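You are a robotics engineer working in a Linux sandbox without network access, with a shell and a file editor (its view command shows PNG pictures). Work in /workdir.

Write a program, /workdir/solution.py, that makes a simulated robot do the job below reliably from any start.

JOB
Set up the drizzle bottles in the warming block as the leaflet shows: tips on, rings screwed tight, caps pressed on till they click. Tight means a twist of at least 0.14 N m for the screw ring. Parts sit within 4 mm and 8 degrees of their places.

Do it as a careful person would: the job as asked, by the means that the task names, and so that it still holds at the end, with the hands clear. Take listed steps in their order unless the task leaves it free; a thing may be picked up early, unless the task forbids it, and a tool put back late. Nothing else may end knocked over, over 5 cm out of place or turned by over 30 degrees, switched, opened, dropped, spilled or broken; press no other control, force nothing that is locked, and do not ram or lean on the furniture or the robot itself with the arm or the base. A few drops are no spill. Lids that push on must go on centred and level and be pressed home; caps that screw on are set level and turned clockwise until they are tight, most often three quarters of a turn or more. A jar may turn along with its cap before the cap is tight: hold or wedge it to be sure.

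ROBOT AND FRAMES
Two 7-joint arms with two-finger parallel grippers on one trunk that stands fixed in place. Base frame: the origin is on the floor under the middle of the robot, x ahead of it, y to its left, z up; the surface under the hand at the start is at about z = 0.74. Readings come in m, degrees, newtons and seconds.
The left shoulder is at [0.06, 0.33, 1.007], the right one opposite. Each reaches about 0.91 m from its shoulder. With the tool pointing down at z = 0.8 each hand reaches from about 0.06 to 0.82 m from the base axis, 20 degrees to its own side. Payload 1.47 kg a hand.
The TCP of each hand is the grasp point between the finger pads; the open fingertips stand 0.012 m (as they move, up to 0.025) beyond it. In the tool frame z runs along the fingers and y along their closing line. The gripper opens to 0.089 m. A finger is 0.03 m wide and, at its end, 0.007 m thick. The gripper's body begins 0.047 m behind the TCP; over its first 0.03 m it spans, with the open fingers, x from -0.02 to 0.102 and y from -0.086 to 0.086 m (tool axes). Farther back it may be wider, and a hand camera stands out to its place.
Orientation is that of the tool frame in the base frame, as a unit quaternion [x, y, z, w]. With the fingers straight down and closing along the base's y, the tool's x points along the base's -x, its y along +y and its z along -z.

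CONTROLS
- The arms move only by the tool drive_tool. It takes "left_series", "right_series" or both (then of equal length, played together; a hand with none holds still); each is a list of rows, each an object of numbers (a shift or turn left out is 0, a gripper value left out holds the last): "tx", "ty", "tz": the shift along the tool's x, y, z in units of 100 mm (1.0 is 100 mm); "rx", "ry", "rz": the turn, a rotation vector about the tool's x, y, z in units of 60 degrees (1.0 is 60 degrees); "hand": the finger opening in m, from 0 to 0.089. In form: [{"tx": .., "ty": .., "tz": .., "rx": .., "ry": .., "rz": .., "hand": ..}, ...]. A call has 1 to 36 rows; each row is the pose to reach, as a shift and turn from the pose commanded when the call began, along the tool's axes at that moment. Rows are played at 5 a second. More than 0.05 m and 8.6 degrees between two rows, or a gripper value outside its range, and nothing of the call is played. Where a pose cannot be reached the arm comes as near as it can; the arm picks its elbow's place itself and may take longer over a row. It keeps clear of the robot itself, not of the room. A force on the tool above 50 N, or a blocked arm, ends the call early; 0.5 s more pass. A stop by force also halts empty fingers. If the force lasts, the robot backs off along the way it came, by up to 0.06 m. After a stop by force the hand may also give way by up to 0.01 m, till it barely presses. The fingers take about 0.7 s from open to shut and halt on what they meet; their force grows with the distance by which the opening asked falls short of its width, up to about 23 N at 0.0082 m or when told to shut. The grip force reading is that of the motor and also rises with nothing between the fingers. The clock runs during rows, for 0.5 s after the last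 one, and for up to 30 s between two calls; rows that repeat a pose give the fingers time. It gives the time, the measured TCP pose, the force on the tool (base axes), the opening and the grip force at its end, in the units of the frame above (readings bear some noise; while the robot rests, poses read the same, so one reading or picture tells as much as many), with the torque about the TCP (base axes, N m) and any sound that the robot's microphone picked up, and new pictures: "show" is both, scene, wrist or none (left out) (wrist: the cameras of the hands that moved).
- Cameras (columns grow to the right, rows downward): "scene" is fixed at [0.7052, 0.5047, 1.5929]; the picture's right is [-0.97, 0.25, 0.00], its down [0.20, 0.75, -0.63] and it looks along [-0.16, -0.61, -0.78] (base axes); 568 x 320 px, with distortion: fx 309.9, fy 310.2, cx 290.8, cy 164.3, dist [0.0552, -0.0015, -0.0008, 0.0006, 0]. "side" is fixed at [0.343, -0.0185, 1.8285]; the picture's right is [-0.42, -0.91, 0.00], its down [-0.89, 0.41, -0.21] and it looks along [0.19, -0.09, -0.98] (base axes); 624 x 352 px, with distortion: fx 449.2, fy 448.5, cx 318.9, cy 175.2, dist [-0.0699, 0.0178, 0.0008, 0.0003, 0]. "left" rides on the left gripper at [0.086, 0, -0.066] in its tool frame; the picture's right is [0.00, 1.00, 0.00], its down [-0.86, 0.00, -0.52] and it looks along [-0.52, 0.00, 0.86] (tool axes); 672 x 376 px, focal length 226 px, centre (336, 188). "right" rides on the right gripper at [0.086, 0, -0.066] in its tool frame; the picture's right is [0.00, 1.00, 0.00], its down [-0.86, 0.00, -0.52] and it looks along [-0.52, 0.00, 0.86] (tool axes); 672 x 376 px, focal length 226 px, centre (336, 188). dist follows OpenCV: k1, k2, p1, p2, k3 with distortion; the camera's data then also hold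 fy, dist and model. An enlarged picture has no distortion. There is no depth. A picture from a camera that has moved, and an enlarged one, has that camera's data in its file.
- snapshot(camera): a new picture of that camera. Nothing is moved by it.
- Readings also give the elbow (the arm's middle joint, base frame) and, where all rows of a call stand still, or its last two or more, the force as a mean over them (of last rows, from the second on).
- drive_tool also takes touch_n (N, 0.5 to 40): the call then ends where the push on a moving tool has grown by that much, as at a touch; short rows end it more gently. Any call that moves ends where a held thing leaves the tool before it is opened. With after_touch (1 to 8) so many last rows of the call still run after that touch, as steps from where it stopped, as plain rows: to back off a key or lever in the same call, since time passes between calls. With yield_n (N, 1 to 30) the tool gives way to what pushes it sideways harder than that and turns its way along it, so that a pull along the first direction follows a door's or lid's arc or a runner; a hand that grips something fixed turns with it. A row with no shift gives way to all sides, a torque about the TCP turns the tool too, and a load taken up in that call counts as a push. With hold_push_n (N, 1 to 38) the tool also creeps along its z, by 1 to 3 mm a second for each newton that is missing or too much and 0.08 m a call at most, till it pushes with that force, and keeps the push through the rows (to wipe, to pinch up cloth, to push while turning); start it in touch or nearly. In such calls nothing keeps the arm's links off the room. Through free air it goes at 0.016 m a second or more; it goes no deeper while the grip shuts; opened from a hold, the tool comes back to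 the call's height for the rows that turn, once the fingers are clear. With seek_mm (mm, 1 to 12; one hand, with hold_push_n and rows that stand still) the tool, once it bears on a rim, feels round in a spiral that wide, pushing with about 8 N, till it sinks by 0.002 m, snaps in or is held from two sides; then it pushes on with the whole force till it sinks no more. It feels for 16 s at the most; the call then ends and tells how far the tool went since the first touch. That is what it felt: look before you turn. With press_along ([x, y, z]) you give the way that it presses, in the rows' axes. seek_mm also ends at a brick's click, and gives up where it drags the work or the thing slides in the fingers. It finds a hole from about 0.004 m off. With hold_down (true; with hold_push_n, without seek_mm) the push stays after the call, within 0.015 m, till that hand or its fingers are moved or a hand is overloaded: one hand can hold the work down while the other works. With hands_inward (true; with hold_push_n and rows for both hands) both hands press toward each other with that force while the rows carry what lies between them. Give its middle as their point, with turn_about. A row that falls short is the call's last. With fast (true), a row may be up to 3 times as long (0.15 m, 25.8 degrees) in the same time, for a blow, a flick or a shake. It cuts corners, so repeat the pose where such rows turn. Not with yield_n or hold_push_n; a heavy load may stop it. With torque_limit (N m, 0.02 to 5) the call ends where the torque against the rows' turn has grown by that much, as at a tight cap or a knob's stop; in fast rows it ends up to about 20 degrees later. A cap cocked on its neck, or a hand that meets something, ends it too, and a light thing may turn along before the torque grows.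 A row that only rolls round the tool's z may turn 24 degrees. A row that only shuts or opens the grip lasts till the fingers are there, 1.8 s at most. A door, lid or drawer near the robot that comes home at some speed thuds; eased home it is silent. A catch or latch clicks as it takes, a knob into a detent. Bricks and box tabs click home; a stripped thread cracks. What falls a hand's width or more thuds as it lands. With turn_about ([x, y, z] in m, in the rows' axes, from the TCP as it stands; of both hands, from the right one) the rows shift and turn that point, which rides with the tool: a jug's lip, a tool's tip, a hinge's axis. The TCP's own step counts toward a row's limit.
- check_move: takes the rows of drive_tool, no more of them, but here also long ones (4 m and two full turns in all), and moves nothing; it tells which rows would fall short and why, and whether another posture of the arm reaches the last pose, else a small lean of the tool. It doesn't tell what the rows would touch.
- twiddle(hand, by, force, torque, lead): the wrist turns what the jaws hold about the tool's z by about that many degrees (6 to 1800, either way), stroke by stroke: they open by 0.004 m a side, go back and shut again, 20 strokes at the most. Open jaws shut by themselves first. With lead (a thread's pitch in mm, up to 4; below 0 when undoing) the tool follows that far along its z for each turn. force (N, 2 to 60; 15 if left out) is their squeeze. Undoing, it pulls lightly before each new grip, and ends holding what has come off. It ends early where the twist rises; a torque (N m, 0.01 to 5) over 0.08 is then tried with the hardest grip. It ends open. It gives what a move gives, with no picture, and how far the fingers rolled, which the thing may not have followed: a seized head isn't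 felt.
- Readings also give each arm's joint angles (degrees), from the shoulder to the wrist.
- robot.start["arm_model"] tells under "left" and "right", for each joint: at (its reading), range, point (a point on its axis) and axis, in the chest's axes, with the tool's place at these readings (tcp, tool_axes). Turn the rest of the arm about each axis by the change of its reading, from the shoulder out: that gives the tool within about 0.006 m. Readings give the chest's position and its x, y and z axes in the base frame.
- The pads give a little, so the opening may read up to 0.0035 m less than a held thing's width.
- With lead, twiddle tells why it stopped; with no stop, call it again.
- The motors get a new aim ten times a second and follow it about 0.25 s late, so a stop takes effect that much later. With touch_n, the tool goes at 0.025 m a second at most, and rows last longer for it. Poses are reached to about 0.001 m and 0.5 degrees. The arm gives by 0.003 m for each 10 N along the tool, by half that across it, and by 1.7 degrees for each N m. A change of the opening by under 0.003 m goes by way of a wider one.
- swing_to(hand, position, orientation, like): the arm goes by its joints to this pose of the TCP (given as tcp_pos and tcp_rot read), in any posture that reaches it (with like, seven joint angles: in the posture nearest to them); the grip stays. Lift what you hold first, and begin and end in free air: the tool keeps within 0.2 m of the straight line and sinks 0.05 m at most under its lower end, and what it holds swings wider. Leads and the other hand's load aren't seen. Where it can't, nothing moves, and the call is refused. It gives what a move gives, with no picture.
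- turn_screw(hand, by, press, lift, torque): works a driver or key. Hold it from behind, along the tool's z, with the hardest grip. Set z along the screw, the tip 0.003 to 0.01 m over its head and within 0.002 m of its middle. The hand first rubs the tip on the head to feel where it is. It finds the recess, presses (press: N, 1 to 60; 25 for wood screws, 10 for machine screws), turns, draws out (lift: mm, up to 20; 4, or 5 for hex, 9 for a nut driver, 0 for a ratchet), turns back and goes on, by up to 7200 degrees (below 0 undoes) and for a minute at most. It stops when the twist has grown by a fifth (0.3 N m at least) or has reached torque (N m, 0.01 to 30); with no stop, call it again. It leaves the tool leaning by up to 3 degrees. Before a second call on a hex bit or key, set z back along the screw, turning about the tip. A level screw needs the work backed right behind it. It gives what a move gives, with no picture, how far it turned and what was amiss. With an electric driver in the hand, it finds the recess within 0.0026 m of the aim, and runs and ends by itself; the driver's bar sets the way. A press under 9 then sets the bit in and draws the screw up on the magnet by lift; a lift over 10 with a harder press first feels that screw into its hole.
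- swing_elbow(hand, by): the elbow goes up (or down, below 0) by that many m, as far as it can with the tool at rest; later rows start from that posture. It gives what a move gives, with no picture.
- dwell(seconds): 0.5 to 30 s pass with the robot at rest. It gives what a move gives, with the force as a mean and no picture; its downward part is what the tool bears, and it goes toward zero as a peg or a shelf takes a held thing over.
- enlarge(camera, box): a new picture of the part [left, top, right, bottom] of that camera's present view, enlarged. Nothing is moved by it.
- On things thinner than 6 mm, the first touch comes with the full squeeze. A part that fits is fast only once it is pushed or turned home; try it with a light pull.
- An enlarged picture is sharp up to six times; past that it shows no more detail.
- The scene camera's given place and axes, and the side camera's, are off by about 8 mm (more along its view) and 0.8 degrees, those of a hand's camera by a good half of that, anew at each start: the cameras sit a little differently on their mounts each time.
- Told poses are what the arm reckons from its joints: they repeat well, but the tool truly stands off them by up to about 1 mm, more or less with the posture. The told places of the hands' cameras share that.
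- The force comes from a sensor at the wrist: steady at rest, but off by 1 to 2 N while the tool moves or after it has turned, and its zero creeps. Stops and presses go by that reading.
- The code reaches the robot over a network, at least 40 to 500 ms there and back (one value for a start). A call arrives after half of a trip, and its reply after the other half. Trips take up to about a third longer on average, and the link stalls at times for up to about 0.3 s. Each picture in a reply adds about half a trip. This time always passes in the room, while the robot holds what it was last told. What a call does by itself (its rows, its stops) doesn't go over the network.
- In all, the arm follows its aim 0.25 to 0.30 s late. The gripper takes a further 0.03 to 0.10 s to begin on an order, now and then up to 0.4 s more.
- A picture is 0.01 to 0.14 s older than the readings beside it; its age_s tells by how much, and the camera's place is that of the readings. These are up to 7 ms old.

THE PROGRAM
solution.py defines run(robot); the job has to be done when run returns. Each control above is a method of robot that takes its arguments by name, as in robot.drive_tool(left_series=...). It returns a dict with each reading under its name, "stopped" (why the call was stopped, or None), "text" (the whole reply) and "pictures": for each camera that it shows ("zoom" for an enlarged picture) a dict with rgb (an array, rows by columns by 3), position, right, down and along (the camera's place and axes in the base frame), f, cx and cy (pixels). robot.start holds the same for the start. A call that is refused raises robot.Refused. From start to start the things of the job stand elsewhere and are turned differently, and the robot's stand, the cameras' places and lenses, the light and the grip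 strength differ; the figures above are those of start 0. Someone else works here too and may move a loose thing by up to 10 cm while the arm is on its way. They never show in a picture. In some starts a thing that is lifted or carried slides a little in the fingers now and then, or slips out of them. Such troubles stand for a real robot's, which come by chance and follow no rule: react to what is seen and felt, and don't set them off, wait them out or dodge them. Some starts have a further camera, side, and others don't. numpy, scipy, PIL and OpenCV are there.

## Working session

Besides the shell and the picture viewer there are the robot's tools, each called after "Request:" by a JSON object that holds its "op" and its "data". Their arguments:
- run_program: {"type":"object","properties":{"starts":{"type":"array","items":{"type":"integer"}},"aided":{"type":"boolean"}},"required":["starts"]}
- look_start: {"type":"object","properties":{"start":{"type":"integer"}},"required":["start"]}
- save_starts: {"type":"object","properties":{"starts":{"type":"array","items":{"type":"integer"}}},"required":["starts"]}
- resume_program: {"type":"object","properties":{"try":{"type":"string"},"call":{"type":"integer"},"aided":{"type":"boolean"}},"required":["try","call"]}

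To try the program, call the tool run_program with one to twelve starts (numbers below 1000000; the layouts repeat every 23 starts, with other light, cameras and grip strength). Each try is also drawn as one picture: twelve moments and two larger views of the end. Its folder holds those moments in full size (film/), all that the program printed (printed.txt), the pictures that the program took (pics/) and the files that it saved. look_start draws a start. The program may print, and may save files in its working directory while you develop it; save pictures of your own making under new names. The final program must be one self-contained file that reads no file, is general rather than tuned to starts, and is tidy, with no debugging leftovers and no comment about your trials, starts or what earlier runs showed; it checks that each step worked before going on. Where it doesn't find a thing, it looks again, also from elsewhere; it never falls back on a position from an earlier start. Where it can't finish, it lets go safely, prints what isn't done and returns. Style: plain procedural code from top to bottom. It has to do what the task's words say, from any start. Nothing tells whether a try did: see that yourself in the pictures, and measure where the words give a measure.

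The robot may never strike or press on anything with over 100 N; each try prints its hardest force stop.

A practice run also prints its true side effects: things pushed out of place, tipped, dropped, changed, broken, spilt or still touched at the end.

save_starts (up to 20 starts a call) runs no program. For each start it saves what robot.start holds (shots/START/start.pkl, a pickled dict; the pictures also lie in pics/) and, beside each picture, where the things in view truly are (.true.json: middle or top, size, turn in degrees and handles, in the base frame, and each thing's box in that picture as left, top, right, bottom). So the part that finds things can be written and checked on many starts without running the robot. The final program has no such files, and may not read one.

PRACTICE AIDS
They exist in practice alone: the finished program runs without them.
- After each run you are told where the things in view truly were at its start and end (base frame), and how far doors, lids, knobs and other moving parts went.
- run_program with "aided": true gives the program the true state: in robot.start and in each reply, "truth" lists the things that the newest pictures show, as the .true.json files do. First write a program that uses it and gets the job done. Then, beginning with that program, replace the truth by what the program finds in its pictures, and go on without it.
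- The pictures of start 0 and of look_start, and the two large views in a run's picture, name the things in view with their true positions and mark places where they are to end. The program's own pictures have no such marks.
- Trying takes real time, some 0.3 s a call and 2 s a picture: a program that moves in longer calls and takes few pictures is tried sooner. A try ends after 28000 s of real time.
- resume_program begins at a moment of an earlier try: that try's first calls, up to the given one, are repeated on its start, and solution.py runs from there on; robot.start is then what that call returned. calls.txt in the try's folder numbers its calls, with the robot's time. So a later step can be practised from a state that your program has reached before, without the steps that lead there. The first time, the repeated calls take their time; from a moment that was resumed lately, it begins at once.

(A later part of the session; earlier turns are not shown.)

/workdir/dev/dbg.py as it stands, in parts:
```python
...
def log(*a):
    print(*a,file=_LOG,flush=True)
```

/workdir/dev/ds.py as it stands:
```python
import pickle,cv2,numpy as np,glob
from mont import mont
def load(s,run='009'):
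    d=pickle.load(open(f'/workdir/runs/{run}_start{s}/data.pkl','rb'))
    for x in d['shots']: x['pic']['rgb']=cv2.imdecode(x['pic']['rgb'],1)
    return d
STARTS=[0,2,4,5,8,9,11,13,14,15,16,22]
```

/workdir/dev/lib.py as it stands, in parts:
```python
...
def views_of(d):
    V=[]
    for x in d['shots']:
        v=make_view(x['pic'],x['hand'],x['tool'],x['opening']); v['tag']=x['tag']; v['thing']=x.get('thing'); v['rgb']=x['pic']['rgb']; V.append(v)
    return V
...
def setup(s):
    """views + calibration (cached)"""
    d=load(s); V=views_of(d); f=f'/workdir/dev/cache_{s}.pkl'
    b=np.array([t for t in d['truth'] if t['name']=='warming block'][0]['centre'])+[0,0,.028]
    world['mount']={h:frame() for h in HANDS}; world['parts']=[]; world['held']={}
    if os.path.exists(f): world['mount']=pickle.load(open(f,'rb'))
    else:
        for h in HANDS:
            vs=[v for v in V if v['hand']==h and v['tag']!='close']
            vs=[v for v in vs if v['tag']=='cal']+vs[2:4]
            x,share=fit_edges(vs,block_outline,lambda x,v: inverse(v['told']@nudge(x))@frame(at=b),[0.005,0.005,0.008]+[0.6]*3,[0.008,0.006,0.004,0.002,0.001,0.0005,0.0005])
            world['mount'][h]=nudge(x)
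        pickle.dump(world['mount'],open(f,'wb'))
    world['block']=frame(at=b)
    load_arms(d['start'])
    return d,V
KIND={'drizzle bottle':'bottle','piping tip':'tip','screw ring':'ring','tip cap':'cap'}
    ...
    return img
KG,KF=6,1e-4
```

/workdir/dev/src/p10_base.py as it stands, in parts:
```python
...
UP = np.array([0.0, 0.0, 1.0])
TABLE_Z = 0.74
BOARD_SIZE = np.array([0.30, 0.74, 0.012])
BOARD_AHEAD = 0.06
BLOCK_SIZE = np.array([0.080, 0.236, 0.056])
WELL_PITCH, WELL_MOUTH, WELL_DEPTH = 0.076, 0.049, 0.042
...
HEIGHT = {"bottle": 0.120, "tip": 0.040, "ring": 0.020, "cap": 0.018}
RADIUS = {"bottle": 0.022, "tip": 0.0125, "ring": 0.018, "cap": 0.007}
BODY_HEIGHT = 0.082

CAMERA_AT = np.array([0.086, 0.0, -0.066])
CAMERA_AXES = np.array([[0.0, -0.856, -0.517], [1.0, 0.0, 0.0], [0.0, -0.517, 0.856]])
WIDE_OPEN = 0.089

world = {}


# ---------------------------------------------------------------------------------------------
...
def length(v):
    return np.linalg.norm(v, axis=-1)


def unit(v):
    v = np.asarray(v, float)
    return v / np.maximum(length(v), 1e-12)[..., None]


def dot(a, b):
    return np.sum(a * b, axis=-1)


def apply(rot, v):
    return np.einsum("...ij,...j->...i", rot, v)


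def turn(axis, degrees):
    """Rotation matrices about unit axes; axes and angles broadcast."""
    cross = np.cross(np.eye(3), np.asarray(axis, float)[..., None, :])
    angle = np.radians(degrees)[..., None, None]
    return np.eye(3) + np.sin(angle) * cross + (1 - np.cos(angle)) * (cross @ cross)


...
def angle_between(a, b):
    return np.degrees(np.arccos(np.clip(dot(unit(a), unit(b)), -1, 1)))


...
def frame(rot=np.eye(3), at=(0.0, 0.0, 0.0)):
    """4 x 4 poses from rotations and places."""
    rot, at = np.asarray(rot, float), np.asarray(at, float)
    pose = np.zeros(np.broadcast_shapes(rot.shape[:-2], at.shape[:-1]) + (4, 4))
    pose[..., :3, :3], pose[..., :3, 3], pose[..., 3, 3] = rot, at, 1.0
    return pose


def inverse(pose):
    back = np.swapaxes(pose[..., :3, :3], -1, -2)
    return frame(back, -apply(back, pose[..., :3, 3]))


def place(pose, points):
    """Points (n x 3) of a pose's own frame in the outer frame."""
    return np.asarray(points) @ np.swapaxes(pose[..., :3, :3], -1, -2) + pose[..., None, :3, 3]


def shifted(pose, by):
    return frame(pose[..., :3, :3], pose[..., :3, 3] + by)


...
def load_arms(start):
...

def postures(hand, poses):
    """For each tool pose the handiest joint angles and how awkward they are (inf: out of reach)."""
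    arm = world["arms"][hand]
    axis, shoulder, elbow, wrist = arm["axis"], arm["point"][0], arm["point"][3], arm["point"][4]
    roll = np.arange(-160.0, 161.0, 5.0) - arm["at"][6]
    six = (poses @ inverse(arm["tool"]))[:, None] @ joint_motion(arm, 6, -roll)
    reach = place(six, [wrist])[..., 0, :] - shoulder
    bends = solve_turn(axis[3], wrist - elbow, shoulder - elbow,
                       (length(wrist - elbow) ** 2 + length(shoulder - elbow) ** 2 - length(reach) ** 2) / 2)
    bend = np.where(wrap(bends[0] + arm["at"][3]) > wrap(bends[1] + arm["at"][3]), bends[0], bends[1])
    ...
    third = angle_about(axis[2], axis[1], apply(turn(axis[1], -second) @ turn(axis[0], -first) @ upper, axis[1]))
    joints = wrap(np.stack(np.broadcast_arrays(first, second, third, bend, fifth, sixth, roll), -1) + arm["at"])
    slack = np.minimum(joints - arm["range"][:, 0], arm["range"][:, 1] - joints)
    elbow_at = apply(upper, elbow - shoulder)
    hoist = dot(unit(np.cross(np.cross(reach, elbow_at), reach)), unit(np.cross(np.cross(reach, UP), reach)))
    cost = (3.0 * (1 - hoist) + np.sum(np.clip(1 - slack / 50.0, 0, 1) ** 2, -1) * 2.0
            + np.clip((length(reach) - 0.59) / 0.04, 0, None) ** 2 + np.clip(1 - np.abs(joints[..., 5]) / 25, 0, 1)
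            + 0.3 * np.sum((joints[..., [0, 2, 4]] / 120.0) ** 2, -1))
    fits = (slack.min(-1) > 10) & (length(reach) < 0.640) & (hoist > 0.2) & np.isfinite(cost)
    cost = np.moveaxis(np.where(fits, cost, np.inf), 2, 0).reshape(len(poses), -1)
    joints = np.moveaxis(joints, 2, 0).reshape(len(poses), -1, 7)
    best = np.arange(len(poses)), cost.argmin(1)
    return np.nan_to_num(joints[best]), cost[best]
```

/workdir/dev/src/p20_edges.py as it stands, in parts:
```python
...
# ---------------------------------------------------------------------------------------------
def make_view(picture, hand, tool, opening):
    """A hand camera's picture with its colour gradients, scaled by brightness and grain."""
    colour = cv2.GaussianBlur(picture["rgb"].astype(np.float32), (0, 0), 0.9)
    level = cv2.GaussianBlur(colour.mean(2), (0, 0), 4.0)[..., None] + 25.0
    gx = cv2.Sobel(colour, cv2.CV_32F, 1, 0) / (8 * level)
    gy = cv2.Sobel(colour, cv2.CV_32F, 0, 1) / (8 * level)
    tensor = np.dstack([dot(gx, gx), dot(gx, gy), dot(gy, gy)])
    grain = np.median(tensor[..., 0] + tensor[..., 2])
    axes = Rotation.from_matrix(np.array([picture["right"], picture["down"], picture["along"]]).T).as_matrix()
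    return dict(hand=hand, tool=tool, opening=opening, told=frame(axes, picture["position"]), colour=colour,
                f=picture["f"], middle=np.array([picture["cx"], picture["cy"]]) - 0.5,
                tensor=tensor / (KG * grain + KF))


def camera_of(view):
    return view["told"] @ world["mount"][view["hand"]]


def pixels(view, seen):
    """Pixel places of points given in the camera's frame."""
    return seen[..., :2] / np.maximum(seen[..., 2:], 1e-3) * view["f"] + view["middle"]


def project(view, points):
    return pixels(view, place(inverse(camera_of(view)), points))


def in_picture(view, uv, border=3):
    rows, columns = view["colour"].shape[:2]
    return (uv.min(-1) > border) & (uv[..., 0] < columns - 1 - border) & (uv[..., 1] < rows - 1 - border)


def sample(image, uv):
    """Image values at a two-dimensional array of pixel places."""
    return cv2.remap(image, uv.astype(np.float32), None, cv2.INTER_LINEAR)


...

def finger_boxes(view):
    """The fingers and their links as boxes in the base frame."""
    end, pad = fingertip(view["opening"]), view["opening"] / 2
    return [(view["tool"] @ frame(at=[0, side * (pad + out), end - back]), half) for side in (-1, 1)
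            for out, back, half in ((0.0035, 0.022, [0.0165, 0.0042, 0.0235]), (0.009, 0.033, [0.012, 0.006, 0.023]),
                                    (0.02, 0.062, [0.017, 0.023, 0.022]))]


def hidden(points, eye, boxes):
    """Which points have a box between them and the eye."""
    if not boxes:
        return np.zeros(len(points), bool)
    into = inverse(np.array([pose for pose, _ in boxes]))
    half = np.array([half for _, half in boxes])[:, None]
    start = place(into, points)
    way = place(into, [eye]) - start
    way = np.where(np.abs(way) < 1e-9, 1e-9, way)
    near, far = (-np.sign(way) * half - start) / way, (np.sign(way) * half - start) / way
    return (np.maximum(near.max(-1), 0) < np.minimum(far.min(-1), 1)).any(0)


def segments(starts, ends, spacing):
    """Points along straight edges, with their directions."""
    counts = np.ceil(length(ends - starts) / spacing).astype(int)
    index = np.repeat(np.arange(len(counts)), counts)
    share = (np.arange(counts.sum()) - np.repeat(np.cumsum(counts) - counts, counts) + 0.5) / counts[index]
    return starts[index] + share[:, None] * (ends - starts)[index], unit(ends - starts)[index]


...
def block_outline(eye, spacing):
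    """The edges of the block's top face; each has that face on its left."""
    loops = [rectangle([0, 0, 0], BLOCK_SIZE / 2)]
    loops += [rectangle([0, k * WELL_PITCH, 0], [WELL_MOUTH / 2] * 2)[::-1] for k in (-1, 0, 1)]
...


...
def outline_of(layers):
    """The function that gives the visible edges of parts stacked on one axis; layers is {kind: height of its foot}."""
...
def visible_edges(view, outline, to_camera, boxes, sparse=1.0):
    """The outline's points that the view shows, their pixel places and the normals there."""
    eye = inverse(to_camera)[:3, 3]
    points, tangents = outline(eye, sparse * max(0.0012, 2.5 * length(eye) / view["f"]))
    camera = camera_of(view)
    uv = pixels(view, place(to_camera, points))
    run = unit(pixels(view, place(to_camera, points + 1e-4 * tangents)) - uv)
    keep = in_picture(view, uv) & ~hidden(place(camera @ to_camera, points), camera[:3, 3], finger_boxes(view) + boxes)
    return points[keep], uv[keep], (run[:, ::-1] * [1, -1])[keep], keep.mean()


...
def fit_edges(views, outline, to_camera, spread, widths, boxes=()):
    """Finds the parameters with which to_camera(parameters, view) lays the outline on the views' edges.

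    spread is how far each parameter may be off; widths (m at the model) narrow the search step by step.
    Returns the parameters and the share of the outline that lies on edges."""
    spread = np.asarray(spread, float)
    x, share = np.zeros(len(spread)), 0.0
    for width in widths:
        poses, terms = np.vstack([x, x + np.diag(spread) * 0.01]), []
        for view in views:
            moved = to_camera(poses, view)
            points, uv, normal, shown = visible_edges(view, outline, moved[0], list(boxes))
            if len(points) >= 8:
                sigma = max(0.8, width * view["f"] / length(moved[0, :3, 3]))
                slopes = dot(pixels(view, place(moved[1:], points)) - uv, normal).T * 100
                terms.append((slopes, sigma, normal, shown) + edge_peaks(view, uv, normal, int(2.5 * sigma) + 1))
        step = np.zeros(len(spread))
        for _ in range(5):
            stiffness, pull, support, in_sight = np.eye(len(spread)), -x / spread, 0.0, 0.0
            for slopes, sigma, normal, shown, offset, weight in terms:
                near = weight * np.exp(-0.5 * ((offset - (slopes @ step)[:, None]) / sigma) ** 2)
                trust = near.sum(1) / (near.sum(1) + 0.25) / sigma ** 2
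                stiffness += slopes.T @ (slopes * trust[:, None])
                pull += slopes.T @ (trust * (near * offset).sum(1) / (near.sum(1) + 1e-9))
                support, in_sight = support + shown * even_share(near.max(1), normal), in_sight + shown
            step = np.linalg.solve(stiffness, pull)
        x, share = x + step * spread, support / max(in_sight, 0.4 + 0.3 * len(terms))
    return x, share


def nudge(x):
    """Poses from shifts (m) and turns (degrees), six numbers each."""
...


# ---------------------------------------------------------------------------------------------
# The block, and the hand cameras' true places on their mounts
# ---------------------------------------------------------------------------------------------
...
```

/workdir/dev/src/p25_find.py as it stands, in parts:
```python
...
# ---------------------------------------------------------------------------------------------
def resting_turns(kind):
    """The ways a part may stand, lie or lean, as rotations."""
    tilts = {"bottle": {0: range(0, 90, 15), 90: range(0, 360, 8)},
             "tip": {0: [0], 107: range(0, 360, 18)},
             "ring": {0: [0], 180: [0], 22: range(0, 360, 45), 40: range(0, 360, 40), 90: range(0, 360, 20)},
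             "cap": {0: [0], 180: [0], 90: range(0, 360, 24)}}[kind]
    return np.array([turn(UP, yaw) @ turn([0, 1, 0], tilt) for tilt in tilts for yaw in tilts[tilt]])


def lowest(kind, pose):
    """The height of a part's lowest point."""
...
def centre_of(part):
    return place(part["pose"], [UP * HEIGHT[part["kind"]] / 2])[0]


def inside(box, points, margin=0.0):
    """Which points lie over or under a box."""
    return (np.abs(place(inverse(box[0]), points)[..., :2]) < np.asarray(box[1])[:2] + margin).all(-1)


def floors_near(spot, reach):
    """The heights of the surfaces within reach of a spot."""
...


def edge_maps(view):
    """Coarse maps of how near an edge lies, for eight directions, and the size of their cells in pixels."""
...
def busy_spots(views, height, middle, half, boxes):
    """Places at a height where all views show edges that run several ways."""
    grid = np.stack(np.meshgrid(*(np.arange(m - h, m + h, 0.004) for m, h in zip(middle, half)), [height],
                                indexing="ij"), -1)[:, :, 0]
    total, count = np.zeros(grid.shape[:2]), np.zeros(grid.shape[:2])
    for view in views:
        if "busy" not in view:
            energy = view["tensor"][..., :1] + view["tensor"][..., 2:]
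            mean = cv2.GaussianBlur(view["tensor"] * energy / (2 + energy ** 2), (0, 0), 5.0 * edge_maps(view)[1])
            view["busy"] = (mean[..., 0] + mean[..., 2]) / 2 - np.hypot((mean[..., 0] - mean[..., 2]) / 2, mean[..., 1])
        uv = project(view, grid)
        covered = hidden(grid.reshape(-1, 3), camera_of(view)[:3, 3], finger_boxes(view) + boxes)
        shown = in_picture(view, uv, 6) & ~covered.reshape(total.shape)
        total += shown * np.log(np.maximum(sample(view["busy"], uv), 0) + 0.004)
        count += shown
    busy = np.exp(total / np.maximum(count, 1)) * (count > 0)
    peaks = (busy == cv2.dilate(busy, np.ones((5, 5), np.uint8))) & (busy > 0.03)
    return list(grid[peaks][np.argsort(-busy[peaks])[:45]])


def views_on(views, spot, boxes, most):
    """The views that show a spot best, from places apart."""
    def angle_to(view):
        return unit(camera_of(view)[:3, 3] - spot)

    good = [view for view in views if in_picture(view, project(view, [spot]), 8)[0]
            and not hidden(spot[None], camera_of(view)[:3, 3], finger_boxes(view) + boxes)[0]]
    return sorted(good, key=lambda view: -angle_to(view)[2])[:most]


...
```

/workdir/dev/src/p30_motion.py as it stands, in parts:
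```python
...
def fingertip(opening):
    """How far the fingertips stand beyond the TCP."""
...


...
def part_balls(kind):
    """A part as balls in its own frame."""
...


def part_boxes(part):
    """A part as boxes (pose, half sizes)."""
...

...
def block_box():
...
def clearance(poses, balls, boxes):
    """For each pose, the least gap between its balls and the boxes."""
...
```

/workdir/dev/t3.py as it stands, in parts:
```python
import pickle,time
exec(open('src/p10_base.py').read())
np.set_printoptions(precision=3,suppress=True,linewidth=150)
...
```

```bash
cd /workdir/dev; export OMP_NUM_THREADS=1 OPENBLAS_NUM_THREADS=1; python - <<'E'
p='src/p10_base.py'; s=open(p).read()
s=s.replace('''BODY_HEIGHT = 0.082
''','''BODY_HEIGHT = 0.082
WIDTH = {"bottle": 0.044, "tip": 0.0208, "ring": 0.036, "cap": 0.014}
REST_TILTS = {"bottle": (0, 90), "tip": (0, 107), "ring": (0, 90, 180), "cap": (0, 90, 180)}

# The parts in the leaflet's order, with the height of each one's foot over the bottle's foot.
SEAT = {"bottle": 0.0, "tip": 0.113, "ring": 0.098, "cap": 0.145}
THREAD_START, THREAD_PITCH = 0.107, 0.002
TIGHT = 0.2
''')
s=s.replace('''def postures(hand, poses):
    """For each tool pose the handiest joint angles and how awkward they are (inf: out of reach)."""''','''def postures(hand, poses, near=None):
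    """For each tool pose the handiest joint angles and how awkward they are (inf: out of reach).

    With near, the way from those joint angles counts too."""''')
s=s.replace('''    fits = (slack''','''    if near is not None:
        cost = cost + np.sum(((joints - np.reshape(near, (-1, 1, 7))) / 40.0) ** 2, -1)
    fits = (slack''')
open(p,'w').write(s)
p='src/p20_edges.py'; s=open(p).read()
s=s.replace("(KG * grain + KF)","(8.0 * grain + 3e-4)")
s=s.replace('''def make_view(picture, hand, tool, opening):''','''def told_camera(picture):
    axes = Rotation.from_matrix(np.array([picture["right"], picture["down"], picture["along"]]).T).as_matrix()
    return frame(axes, picture["position"])


def make_view(picture, hand, opening):''')
a=s.index('    axes = Rotation.from_matrix(np.array([picture["right"], picture["down"], picture["along"]]).T).as_matrix()\n    return dict'); b=s.index('def camera_of')
s=s[:a]+'''    told = told_camera(picture)
    return dict(hand=hand, told=told, tool=told @ inverse(world["on_tool"][hand]), opening=opening, colour=colour,
                f=picture["f"], middle=np.array([picture["cx"], picture["cy"]]) - 0.5,
                tensor=tensor / (8.0 * grain + 3e-4), blinds=[])


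'''+s[b:]
a=s.index('def finger_boxes'); b=s.index('def hidden')
s=s[:a]+'''def finger_boxes(tool, opening):
    """The fingers and their links as boxes (pose, half sizes)."""
    end, pad = fingertip(opening), opening / 2
    return [(tool @ frame(at=[0, side * (pad + out), end - back]), half) for side in (-1, 1)
            for out, back, half in ((0.004, 0.022, [0.0165, 0.0036, 0.0235]), (0.009, 0.033, [0.012, 0.006, 0.023]),
                                    (0.02, 0.062, [0.017, 0.023, 0.022]))]


'''+s[b:]
s=s.replace('''def segments(''','''def hidden_in(view, points, boxes):
    """Which points the fingers, what they hold or the boxes hide in a view."""
    return hidden(points, camera_of(view)[:3, 3], finger_boxes(view["tool"], view["opening"]) + view["blinds"] + boxes)


def segments(''')
s=s.replace('''    camera = camera_of(view)
    uv = pixels(view, place(to_camera, points))''','''    uv = pixels(view, place(to_camera, points))''').replace("~hidden(place(camera @ to_camera, points), camera[:3, 3], finger_boxes(view) + boxes)","~hidden_in(view, place(camera_of(view) @ to_camera, points), boxes)")
s=s.replace("trust = near.sum(1) / (near.sum(1) + 0.25) / sigma ** 2","trust = near.sum(1) / (near.sum(1) + 0.25) / sigma ** 2 * min(1.0, 16 / len(near))")
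a=s.index('# The block, and the hand'); a=s.rindex('# -----',0,a)
blk=s[a:]; s=s[:a].rstrip('\n')+'\n'
open(p,'w').write(s)
E
cat > src/p22_block.py <<'E'


# ---------------------------------------------------------------------------------------------
# The block, its labels, and the hand cameras' true places on their mounts
# ---------------------------------------------------------------------------------------------
def block_at(block, x):
    """The block's pose after shifts along x, y, z and a turn about z."""
    return block @ nudge(x @ np.eye(6)[[0, 1, 2, 5]])


def fit_block(views, block, spread, boxes=()):
    """The block's pose fitted to the views, or None if it isn't near the given one."""
    x, share = fit_edges(views, block_outline, lambda x, view: inverse(camera_of(view)) @ block_at(block, x),
                         spread, [0.004, 0.003, 0.002, 0.001, 0.0005], boxes)
    return block_at(block, x) if share > 0.5 else None


def spot_block(view, boxes=()):
    """The pose of the block's top from the edges of its face and wells, or None."""
    top, cell, found = TABLE_Z + BOARD_SIZE[2] + BLOCK_SIZE[2], 0.002, []
    grid = np.stack(np.meshgrid(np.arange(-0.4, 0.4, cell), np.arange(-0.4, 0.4, cell), [0.0], indexing="ij"), -1)
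    points, tangents = block_outline(None, None)
    middle = np.ceil(BLOCK_SIZE[:2] / 2 / cell).astype(int)
    stencils = np.zeros((2, *(2 * middle + 1)), np.float32)
    stencils[(slice(None), *(np.round(points[:, :2] / cell).astype(int) + middle).T)] = np.cross(UP, tangents).T[:2]
    for yaw in range(-45, 46, 3):
        plane = frame(turn(UP, yaw), [0.6, 0.03, top])
        uv = project(view, place(plane, grid.reshape(-1, 3))).reshape(len(grid), -1, 2)
        shade = cv2.GaussianBlur(np.log(sample(view["colour"], uv).mean(2) + 10), (0, 0), 1.0)
        slopes = np.tanh(np.array(np.gradient(shade)) / 0.06) * in_picture(view, uv, 8)
        worth = sum(cv2.filter2D(slope, -1, stencil) for slope, stencil in zip(slopes, stencils)) / len(points)
        found.append((worth.max(), plane @ frame(at=grid[np.unravel_index(worth.argmax(), worth.shape)][0])))
    worth, pose = max(found, key=lambda entry: entry[0])
    if worth < 0.45:
        return None
    x, _ = fit_edges([view], block_outline, lambda x, view: inverse(camera_of(view)) @ block_at(pose, x),
                     [0.01, 0.01, 0.01, 4.0], [0.004, 0.003, 0.002, 0.001], boxes)
    return shifted(block_at(pose, x), -x[2] * UP)


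def calibrate(hand, views, block):
    """Fits the camera's place on its mount and the block's pose to views of the block. Returns that pose or None."""
    x, share = fit_edges(views, block_outline,
                         lambda x, view: inverse(view["told"] @ nudge(x[..., :6])) @ block_at(block, x[..., 6:]),
                         [0.005, 0.005, 0.008, 0.6, 0.6, 0.6, 0.01, 0.01, 0.001, 2.0],
                         [0.01, 0.008, 0.006, 0.004, 0.002, 0.001, 0.0005, 0.0005])
    if share < 0.5:
        return None
    world["mount"][hand] = nudge(x[:6])
    return block_at(block, x[6:])


def colours_at(views, points, normals, boxes):
    """The colours of surface points wherever a view faces them."""
    colours = []
    for view in views:
        uv = project(view, points)
        facing = dot(unit(camera_of(view)[:3, 3] - points), normals) > 0.2
        colours += list(sample(view["colour"], uv[None])[0][facing & in_picture(view, uv)
                                                            & ~hidden_in(view, points, boxes)] + 1.0)
    return np.reshape(colours, (-1, 3))


def pinkness(colour):
    return np.log(np.sqrt(colour[..., 0] * colour[..., 2]) / colour[..., 1])


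def read_labels(views, boxes):
    """The colour that the label under each well names, from right to left, or None if they don't show."""
    patch = np.array([[-BLOCK_SIZE[0] / 2 - 0.001, y, z] for y in (-0.012, 0, 0.012) for z in (-0.017, -0.022)])
    seen = [colours_at(views, place(world["block"], patch + [0, k * WELL_PITCH, 0]), -world["block"][:3, 0], boxes)
            for k in (-1, 0, 1)]
    if min(len(colours) for colours in seen) < 3:
        return None
    colours = np.array([np.median(colours, 0) for colours in seen])
    dark = colours.sum(1).argmin()
    pink = np.argmax(np.where(np.arange(3) == dark, -np.inf, pinkness(colours)))
    return ["dark" if k == dark else "pink" if k == pink else "white" for k in range(3)]
E
python - <<'E'
p='/workdir/dev/src/p25_find.py'; s=open(p).read()
s=s.replace('''        covered = hidden(grid.reshape(-1, 3), camera_of(view)[:3, 3], finger_boxes(view) + boxes)
        shown = in_picture(view, uv, 6) & ~covered.reshape(total.shape)''','''        shown = in_picture(view, uv, 6) & ~hidden_in(view, grid.reshape(-1, 3), boxes).reshape(total.shape)''')
a=s.index('def views_on'); 
s=s[:a]+'''def views_on(views, spot, boxes):
    """The three views that look most steeply down on a spot."""
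    good = [view for view in views
            if in_picture(view, project(view, [spot]), 8)[0] and not hidden_in(view, spot[None], boxes)[0]]
    return sorted(good, key=lambda view: unit(spot - camera_of(view)[:3, 3])[2])[:3]


def fit_part(views, kind, pose, spread, widths, boxes, floor=None):
    """Fits a part's pose to the views; spread is for shift, tilt and spin. With floor it rests at that height."""
    middle = frame(at=UP * HEIGHT[kind] / 2)

    def pose_at(x):
        moved = shifted(pose @ middle @ nudge(x * [0, 0, 0, 1, 1, 1]) @ inverse(middle), x[..., :3])
        return moved if floor is None else shifted(moved, (floor + x[..., 2] - lowest(kind, moved))[..., None] * UP)

    spread = np.array(spread) * ([1] * 5 + [1 if kind == "bottle" else 0.01])
    x, share = fit_edges(views, outline_of({kind: 0.0}), lambda x, view: inverse(camera_of(view)) @ pose_at(x),
                         spread, widths, boxes)
    return dict(kind=kind, pose=pose_at(x), share=share, floor=floor)


def best_of(fits):
    return max(fits, key=lambda part: part["share"], default=None)


def scan(views, kind, spot, reach, boxes):
    """Tries every resting pose of a kind of part around spot (for a bottle: its neck) and fits the best ones."""
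    steps = np.arange(-reach, reach + 0.001, 0.002)
    grid = np.array(list(itertools.product(spot[0] + steps, spot[1] + steps, floors_near(spot, reach + 0.02))))
    anchor, outline, ranked = anchor_of(kind), outline_of({kind: 0.0}), []
    for rot in resting_turns(kind):
        rise = (rot @ anchor)[2] - lowest(kind, frame(rot))
        if np.abs(grid[:, 2] + rise - spot[2]).min() > 0.045:
            continue
        anchors = grid + UP * rise
        total, count = np.zeros(len(grid)), 0
        for view in views:
            to_camera = inverse(camera_of(view)) @ frame(rot, anchors.mean(0) - rot @ anchor)
            _, uv, normal, _ = visible_edges(view, outline, to_camera, boxes, 1.6)
            maps, cell = edge_maps(view)
            shift = project(view, anchors) - project(view, [anchors.mean(0)])
            u, v = np.moveaxis(((uv[:, None] + shift + 0.5) / cell).astype(int), -1, 0)
            bins = np.round(np.arctan2(normal[:, 1], normal[:, 0]) * 8 / np.pi).astype(int) % 8
            total += maps[bins[:, None], v.clip(0, maps.shape[1] - 1), u.clip(0, maps.shape[2] - 1)].sum(0)
            count += len(uv)
        best = total.argmax()
        ranked.append((total[best] / (count + 10), frame(rot, anchors[best] - rot @ anchor), grid[best, 2]))
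    ranked.sort(key=lambda entry: -entry[0])
    return [fit_part(views, kind, pose, [0.004, 0.004, 0.002, 8, 8, 8], [0.002, 0.0015, 0.001, 0.0005, 0.0003], boxes, floor)
            for worth, pose, floor in ranked[:4] if worth > 0.17]


def polish(views, fits, boxes):
    """The best of some fits after each has been shaken out of near misses and tried end for end."""
    dice, kind, better = np.random.default_rng(0), fits[0]["kind"], []
    flips = [frame()] + [frame(turn([0, 1, 0], 180), UP * HEIGHT[kind])] * (180 in REST_TILTS[kind])
    for part, flip in itertools.product(fits, flips):
        for _ in range(4):
            shaken = part["pose"] @ flip @ nudge(dice.normal(size=6) * [0.0007, 0.0007, 0.0007, 3, 3, 1])
            better.append(fit_part(views, kind, shaken, [0.003, 0.003, 0.002, 6, 6, 6],
                                   [0.0007, 0.0005, 0.0003, 0.0002], boxes, part["floor"]))
    return best_of(fits + better)


def tilt_of(pose):
    return angle_between(pose[:3, 2], UP)


def squared_up(part):
    """A part's pose with its y level and, if it nearly stands or lies flat, doing so exactly."""
    kind, pose = part["kind"], part["pose"]
    tilt = tilt_of(pose)
    tilt = next((rest for rest in REST_TILTS[kind] if abs(rest - tilt) < 10), tilt)
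    ahead = pose[:3, 0] if tilt in (0, 180) else pose[:3, 2]
    rot = turn(UP, np.degrees(np.arctan2(ahead[1], ahead[0]))) @ turn([0, 1, 0], tilt)
    return frame(rot, centre_of(part) - rot[:, 2] * HEIGHT[kind] / 2)


def colour_name(views, part, boxes):
    """What a part's colour says it is: a bottle's filling, else whether it's the colour of its kind."""
    kind, pose = part["kind"], part["pose"]
    out = apply(turn(UP, np.arange(0, 360, 90)), [1.0, 0.0, 0.0])

    def wall(radius, heights):
        points = np.vstack([out * radius + UP * z for z in heights])
        return colours_at(views, place(pose, points), np.tile(out, (len(heights), 1)) @ pose[:3, :3].T, boxes)

    def ends(radius):
        return np.vstack([colours_at(views, place(pose, out * radius + UP * z), way * pose[:3, 2], boxes)
                          for z, way in ((0.0, -1), (HEIGHT[kind], 1))])

    if kind == "bottle":
        body, neck = wall(0.022, (0.015, 0.03, 0.045, 0.06, 0.072)), wall(0.0128, (0.1, 0.105, 0.11))
        if min(len(body), len(neck)) < 2:
            return "unknown"
        body, neck = np.median(body, 0), np.median(neck, 0)
        part["dbg"]=(body.sum() / neck.sum(),pinkness(body) - pinkness(neck))
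        return "dark" if body.sum() < 0.55 * neck.sum() else "pink" if pinkness(body / neck) > 0.09 else "white"
    if kind == "tip":
        return "steel"
    colours = np.vstack([wall(RADIUS[kind], [HEIGHT[kind] / 2]), ends(RADIUS[kind] * (0.87 if kind == "ring" else 0.7))])
    if len(colours) < 2:
        return None
    if kind == "cap":
        red, green, blue = np.log(colours).T
        part["dbg"]=np.percentile(red - green - 0.5 * np.abs(green - blue), 70)
        return "red" if np.percentile(red - green - 0.5 * np.abs(green - blue), 70) > 0.3 else None
    light = np.percentile(colours, 75, axis=0)
    part["dbg"]=(light.min(),light.min()/light.max())
    return "white" if light.min() > 80 and light.min() > 0.68 * light.max() else None


def collides(part, other):
    """Whether two parts would have to overlap."""
    return clearance(part["pose"], part_balls(part["kind"]) * [1, 1, 1, 0.45], part_boxes(other)) < 0


def find_parts(views, kinds, known):
    """The parts of these kinds that the views show on the table, apart from the known ones."""
    far, aside = world["board"][0, 3] + BOARD_SIZE[0] / 2 + 0.02, world["board"][1, 3]
    middle, half, found = [(far + 0.26) / 2, aside], [(far - 0.26) / 2, 0.6], []
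    for kind in kinds:
        boxes = [block_box()] + [box for part in known + found for box in part_boxes(part)]
        fits = []
        for height in (0.022, 0.12) if kind == "bottle" else (0.022, 0.078):
            for spot in busy_spots(views, TABLE_Z + height, middle, half, boxes):
                best = views_on(views, spot, boxes)
                fits += [best_of(scan(best, kind, spot, 0.012, boxes))] if best else []
        for part in sorted(filter(None, fits), key=lambda part: -part["share"]):
            if part["share"] > LEAST_SHARE[kind] and not any(collides(part, other) for other in known + found):
                part.update(pose=squared_up(part), colour=colour_name(views, part, [block_box()]), well=None)
                if part["colour"] and sum(other["kind"] == kind for other in known + found) < 3:
                    found.append(part)
    return found
'''
s=s.replace('''def resting_turns''','''LEAST_SHARE = {"bottle": 0.3, "tip": 0.22, "ring": 0.33, "cap": 0.28}


def resting_turns''',1)
s=s.replace('''def inside(box''','''def anchor_of(kind):
    """The point of a part by which it is spotted."""
    return UP * (0.105 if kind == "bottle" else HEIGHT[kind] / 2)


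def inside(box''')
open(p,'w').write(s)
E
python - <<'E'
p='/workdir/dev/lib.py'; s=open(p).read()
s=s.replace("    V=[]\n","    V=[]; world['on_tool']={x['hand']:inverse(x['tool'])@told_camera(x['pic']) for x in d['shots']}\n").replace("x['hand'],x['tool'],x['opening']","x['hand'],x['opening']").replace("KG,KF=6,1e-4","").replace("    load_arms(d","    world['board']=world['block']@frame(at=[BOARD_AHEAD,0,-0.062]); load_arms(d")
open(p,'w').write(s)
E
cat > t9.py <<'E'
from lib import *
def truth_at(d,c):
    T=[t for t in d['truth'] if t['name'] in KIND]; t=min(T,key=lambda t:length(np.array(t['centre'])-c))
    e=length(np.array(t['centre'])-c)
    return (KIND[t['name']],t['tilt'],float(round(e*1e3,1))) if e<0.03 else None
for s in map(int,sys.argv[1:]):
    d,V=setup(s); vs=[v for v in V if v['tag']!='close']
    t0=time.time()
    out=find_parts(vs,['bottle','ring','cap','tip'],[])
    print('==',s,len(out),round(time.time()-t0),read_labels(vs,[b for p in out for b in part_boxes(p)]))
    for k in HEIGHT:
        print('  ',k,' ; '.join(f"{p['share']:.2f} t{tilt_of(p['pose']):.0f} {p['colour']} {np.round(p.get('dbg',0),2)} {(lambda t:'ok' if t and t[0]==k and t[2]<3 and abs(t[1]-tilt_of(p['pose']))<8 else '*** '+str(t))(truth_at(d,centre_of(p)))}" for p in out if p['kind']==k),flush=True)
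E
python t4.py > c.txt; cut -c1-90 c.txt; python t9.py 0 2 4 5 8 9 > a.txt & python t9.py 11 13 14 15 16 22 > b.txt; wait; cat a.txt b.txt
```

```text
0 left 8 [0.52 1.96 0.  ] -> [-0.03  0.05 -0.49] 0.03 [ 1.93 -1.62  1.69] [-0.19  0.01 -0.
0 right 8 [-1.19  1.89  0.  ] -> [-0.12  0.7   0.83] -0.05 [-0.61  2.26 -3.65] [0.43 0.2  
2 left 8 [-0.33  7.24  0.  ] -> [-0.05  1.5   0.25] 0.12 [0.07 1.   1.12] [0.26 0.75 0.07]
2 right 8 [-4.58 -3.94  0.  ] -> [-1.16 -0.37 -1.31] -0.01 [-2.1  -1.55 -4.06] [ 0.21 -0.2
4 left 8 [-3.63  5.81  0.  ] -> [0.05 0.7  0.43] 0.13 [ 4.14 -2.62 -1.86] [ 0.13  0.15 -0.
4 right 8 [-6.31  1.14  0.  ] -> [0.1  0.88 0.39] -0.09 [  1.96  -2.52 -11.2 ] [ 0.2  -0.2
5 left 8 [2.   3.33 0.  ] -> [ 1.02 -0.07  0.97] 0.18 [ 4.   -0.43 -8.04] [-0.46 -0.07  0.
5 right 8 [ 2.   -1.67  0.  ] -> [-0.75  2.17 -0.23] 0.05 [-0.93  2.85 -4.08] [-0.08 -0.44
8 left 8 [-6.41 -3.72  0.  ] -> [-0.85 -0.87 -0.8 ] -0.26 [-4.06 -6.16  0.34] [-0.01  0.14
8 right 4 [-2.37 -6.77  0.  ] -> [-0.44 -0.4   0.1 ] -0.08 [-3.5  -0.46 -3.69] [ 0.07 -0.4
9 left 8 [-0.48  2.07  0.  ] -> [-0.4  -0.1   0.74] 0.1 [ 4.73  1.73 -2.42] [ 0.2  -0.35  
9 right 8 [ 3.73 -0.43  0.  ] -> [ 0.04  0.89 -1.17] -0.07 [-3.67 -0.7  11.44] [-0.21  0.3
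11 left 8 [1.55 4.96 0.  ] -> [1.08 0.54 0.73] 0.04 [ 3.43 -0.9  -1.74] [-0.24  0.14 -0.14
11 right 8 [-2.14 -3.44  0.  ] -> [-0.43 -0.08  0.21] -0.06 [-4.93  1.48 -2.38] [ 0.44  0.
13 left 4 [-2.61 -6.17  0.  ] -> [1.77 0.81 0.02] 0.57 [-2.2  -7.25 10.16] [-0.06 -0.61 -0
13 right 8 [ 6.43 -4.76  0.  ] -> [ 0.42 -0.26  0.41] -0.0 [-5.4   6.29  6.11] [ 0.27  0.0
14 left 8 [-4.43 -3.32  0.  ] -> [-0.65  0.4   0.33] 0.14 [-3.1  -4.68  2.45] [-0.01 -0.08
14 right 4 [7.44 0.3  0.  ] -> [ 2.07 -2.48  0.1 ] -0.24 [ 2.18 -0.82 10.33] [-0.57  0.19 
15 left 8 [-1.56  4.79  0.  ] -> [-0.03 -0.12 -0.09] 0.03 [ 4.64 -2.66 -1.4 ] [-0.16  0.06
15 right 8 [6.74 1.55 0.  ] -> [ 0.27  1.27 -0.44] -0.01 [0.94 3.22 2.92] [-0.38 -0.09 -0.
16 left 8 [-7.69 -0.32  0.  ] -> [-0.39  0.48  0.48] 0.26 [ -1.24  -0.43 -13.46] [0.59 0.0
16 right 8 [0.58 3.31 0.  ] -> [ 0.38 -0.59 -0.3 ] -0.02 [4.04 0.92 4.71] [ 0.37 -0.02 -0.
22 left 8 [4.62 2.18 0.  ] -> [ 0.46  1.   -0.62] 0.04 [-2.   -0.18 12.19] [-0.16  0.45  0
22 right 8 [0.69 4.3  0.  ] -> [ 1.1   1.98 -0.39] 0.05 [-0.08  2.11  1.18] [0.47 0.36 0.0
== 0 12 62 ['pink', 'white', 'dark']
   bottle 0.68 t0 dark [0.32 0.03] ok ; 0.62 t0 white [0.82 0.01] ok ; 0.51 t0 pink [0.77 0.28] ok
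   tip 0.65 t0 steel 0 ok ; 0.61 t0 steel 0 ok ; 0.57 t0 steel 0 ok
   ring 0.66 t24 white [159.24   0.88] ok ; 0.63 t22 white [156.44   0.87] ok ; 0.56 t0 white [181.16   0.91] ok
   cap 0.81 t0 red 0.95 ok ; 0.68 t0 red 1.15 ok ; 0.59 t0 red 1.15 ok
== 2 12 59 ['pink', 'white', 'dark']
   bottle 0.64 t0 dark [0.28 0.03] ok ; 0.59 t0 white [ 0.89 -0.02] ok ; 0.48 t0 pink [0.77 0.23] ok
   tip 0.53 t0 steel 0 ok ; 0.44 t0 steel 0 ok ; 0.44 t107 steel 0 ok
   ring 0.65 t0 white [157.67   0.94] ok ; 0.63 t0 white [159.03   0.93] ok ; 0.60 t0 white [177.59   0.96] ok
   cap 0.74 t0 red 1.25 ok ; 0.59 t0 red 1.26 ok ; 0.39 t0 red 0.91 ok
== 4 12 50 ['pink', 'white', 'dark']
   bottle 0.67 t0 pink [0.8  0.24] ok ; 0.67 t0 dark [ 0.3  -0.04] ok ; 0.53 t0 white [ 0.95 -0.03] ok
   tip 0.53 t0 steel 0 ok ; 0.45 t0 steel 0 ok ; 0.40 t0 steel 0 ok
   ring 0.79 t41 white [164.34   0.91] ok ; 0.66 t0 white [196.     0.93] ok ; 0.60 t0 white [197.03   0.93] ok
   cap 0.80 t0 red 1.18 ok ; 0.73 t0 red 1.13 ok ; 0.49 t0 red 0.85 ok
== 5 12 47 ['pink', 'white', 'dark']
   bottle 0.57 t0 dark [0.24 0.01] ok ; 0.54 t0 white [ 0.93 -0.01] ok ; 0.48 t0 pink [0.66 0.22] ok
   tip 0.45 t0 steel 0 ok ; 0.39 t0 steel 0 ok ; 0.37 t19 steel 0 *** ('ring', 0, 15.7)
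   ring 0.60 t0 white [156.57   0.88] ok ; 0.58 t0 white [133.     0.86] ok ; 0.56 t14 white [176.64   0.89] *** ('ring', 0, 5.6)
   cap 0.55 t0 red 1.2 ok ; 0.51 t90 red 0.41 *** None ; 0.41 t0 red 1.1 *** ('cap', 180, 0.8)
== 8 12 49 ['pink', 'white', 'dark']
   bottle 0.61 t0 dark [0.27 0.05] ok ; 0.59 t0 pink [0.72 0.17] ok ; 0.47 t0 white [ 0.86 -0.02] ok
   tip 0.43 t0 steel 0 ok ; 0.43 t0 steel 0 ok ; 0.23 t0 steel 0 *** ('tip', 108, 19.1)
   ring 0.67 t0 white [190.32   0.84] ok ; 0.62 t0 white [199.92   0.88] ok ; 0.59 t0 white [194.03   0.87] ok
   cap 0.76 t0 red 1.11 ok ; 0.54 t0 red 1.07 ok ; 0.53 t90 red 1.14 ok
== 9 12 48 ['pink', 'white', 'dark']
   bottle 0.61 t90 dark [0.3  0.08] ok ; 0.45 t90 white [0.93 0.01] ok ; 0.42 t90 pink [0.96 0.23] ok
   tip 0.57 t0 steel 0 ok ; 0.44 t0 steel 0 ok ; 0.30 t0 steel 0 ok
   ring 0.68 t20 white [151.51   0.85] ok ; 0.65 t0 white [177.81   0.96] ok ; 0.62 t0 white [183.48   0.88] ok
   cap 0.84 t0 red 1.06 ok ; 0.82 t0 red 0.82 ok ; 0.61 t0 red 0.98 ok
== 11 12 64 ['pink', 'white', 'dark']
   bottle 0.64 t0 dark [0.23 0.07] ok ; 0.56 t0 pink [0.73 0.23] ok ; 0.43 t90 white [1.11 0.01] ok
   tip 0.56 t0 steel 0 ok ; 0.44 t0 steel 0 ok ; 0.37 t0 steel 0 ok
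   ring 0.71 t90 white [118.97   0.85] ok ; 0.64 t0 white [178.27   0.88] ok ; 0.49 t0 white [172.84   0.88] ok
   cap 0.76 t0 red 1.08 *** ('cap', 0, 12.8) ; 0.73 t0 red 1.01 ok ; 0.53 t90 red 0.98 ok
== 13 12 55 ['pink', 'white', 'dark']
   bottle 0.50 t0 dark [0.31 0.04] ok ; 0.48 t0 pink [0.67 0.2 ] ok ; 0.47 t0 white [0.77 0.01] ok
   tip 0.56 t0 steel 0 ok ; 0.42 t0 steel 0 ok ; 0.39 t107 steel 0 ok
   ring 0.70 t0 white [178.11   0.94] ok ; 0.54 t0 white [219.81   0.99] ok ; 0.45 t0 white [208.28   0.96] ok
   cap 0.78 t0 red 1.14 ok ; 0.70 t0 red 1.15 ok ; 0.69 t0 red 1.16 ok
== 14 12 46 ['pink', 'white', 'dark']
   bottle 0.58 t0 white [ 0.78 -0.03] ok ; 0.50 t0 dark [0.28 0.12] ok ; 0.50 t0 pink [0.91 0.21] ok
   tip 0.53 t0 steel 0 ok ; 0.50 t0 steel 0 ok ; 0.42 t0 steel 0 ok
   ring 0.71 t28 white [165.41   0.99] ok ; 0.63 t13 white [153.55   0.97] *** ('ring', 0, 3.6) ; 0.60 t0 white [189.92   0.99] ok
   cap 0.83 t0 red 1.01 ok ; 0.78 t0 red 1.05 ok ; 0.75 t0 red 0.96 ok
== 15 12 48 ['pink', 'white', 'dark']
   bottle 0.59 t90 dark [ 0.32 -0.04] ok ; 0.57 t0 pink [0.75 0.21] ok ; 0.49 t90 white [1.18 0.01] ok
   tip 0.64 t0 steel 0 ok ; 0.61 t0 steel 0 ok ; 0.60 t0 steel 0 ok
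   ring 0.65 t0 white [168.33   0.85] ok ; 0.59 t0 white [218.27   0.91] ok ; 0.58 t0 white [222.89   0.92] ok
   cap 0.65 t0 red 1.07 ok ; 0.62 t0 red 0.93 ok ; 0.61 t0 red 1.04 ok
== 16 12 50 ['pink', 'white', 'dark']
   bottle 0.63 t0 dark [ 0.29 -0.02] ok ; 0.52 t0 pink [0.63 0.16] ok ; 0.49 t0 white [ 0.72 -0.03] ok
   tip 0.59 t0 steel 0 ok ; 0.55 t107 steel 0 ok ; 0.50 t0 steel 0 ok
   ring 0.71 t0 white [177.05   0.85] ok ; 0.69 t10 white [219.2    0.89] *** ('ring', 0, 2.0) ; 0.55 t180 white [213.74   0.86] *** ('ring', 0, 0.7)
   cap 0.79 t0 red 1.14 ok ; 0.75 t0 red 1.21 ok ; 0.73 t0 red 1.21 ok
== 22 12 48 ['pink', 'white', 'dark']
   bottle 0.62 t0 dark [ 0.37 -0.02] ok ; 0.60 t0 unknown 0 ok ; 0.50 t90 white [1.08 0.  ] ok
   tip 0.55 t0 steel 0 ok ; 0.49 t0 steel 0 ok ; 0.36 t0 steel 0 ok
   ring 0.74 t23 white [220.9   1. ] ok ; 0.68 t0 white [240.04   0.99] ok ; 0.57 t0 white [253.03   1.  ] ok
   cap 0.78 t0 red 0.92 ok ; 0.70 t0 red 0.99 ok ; 0.70 t0 red 0.96 ok
```

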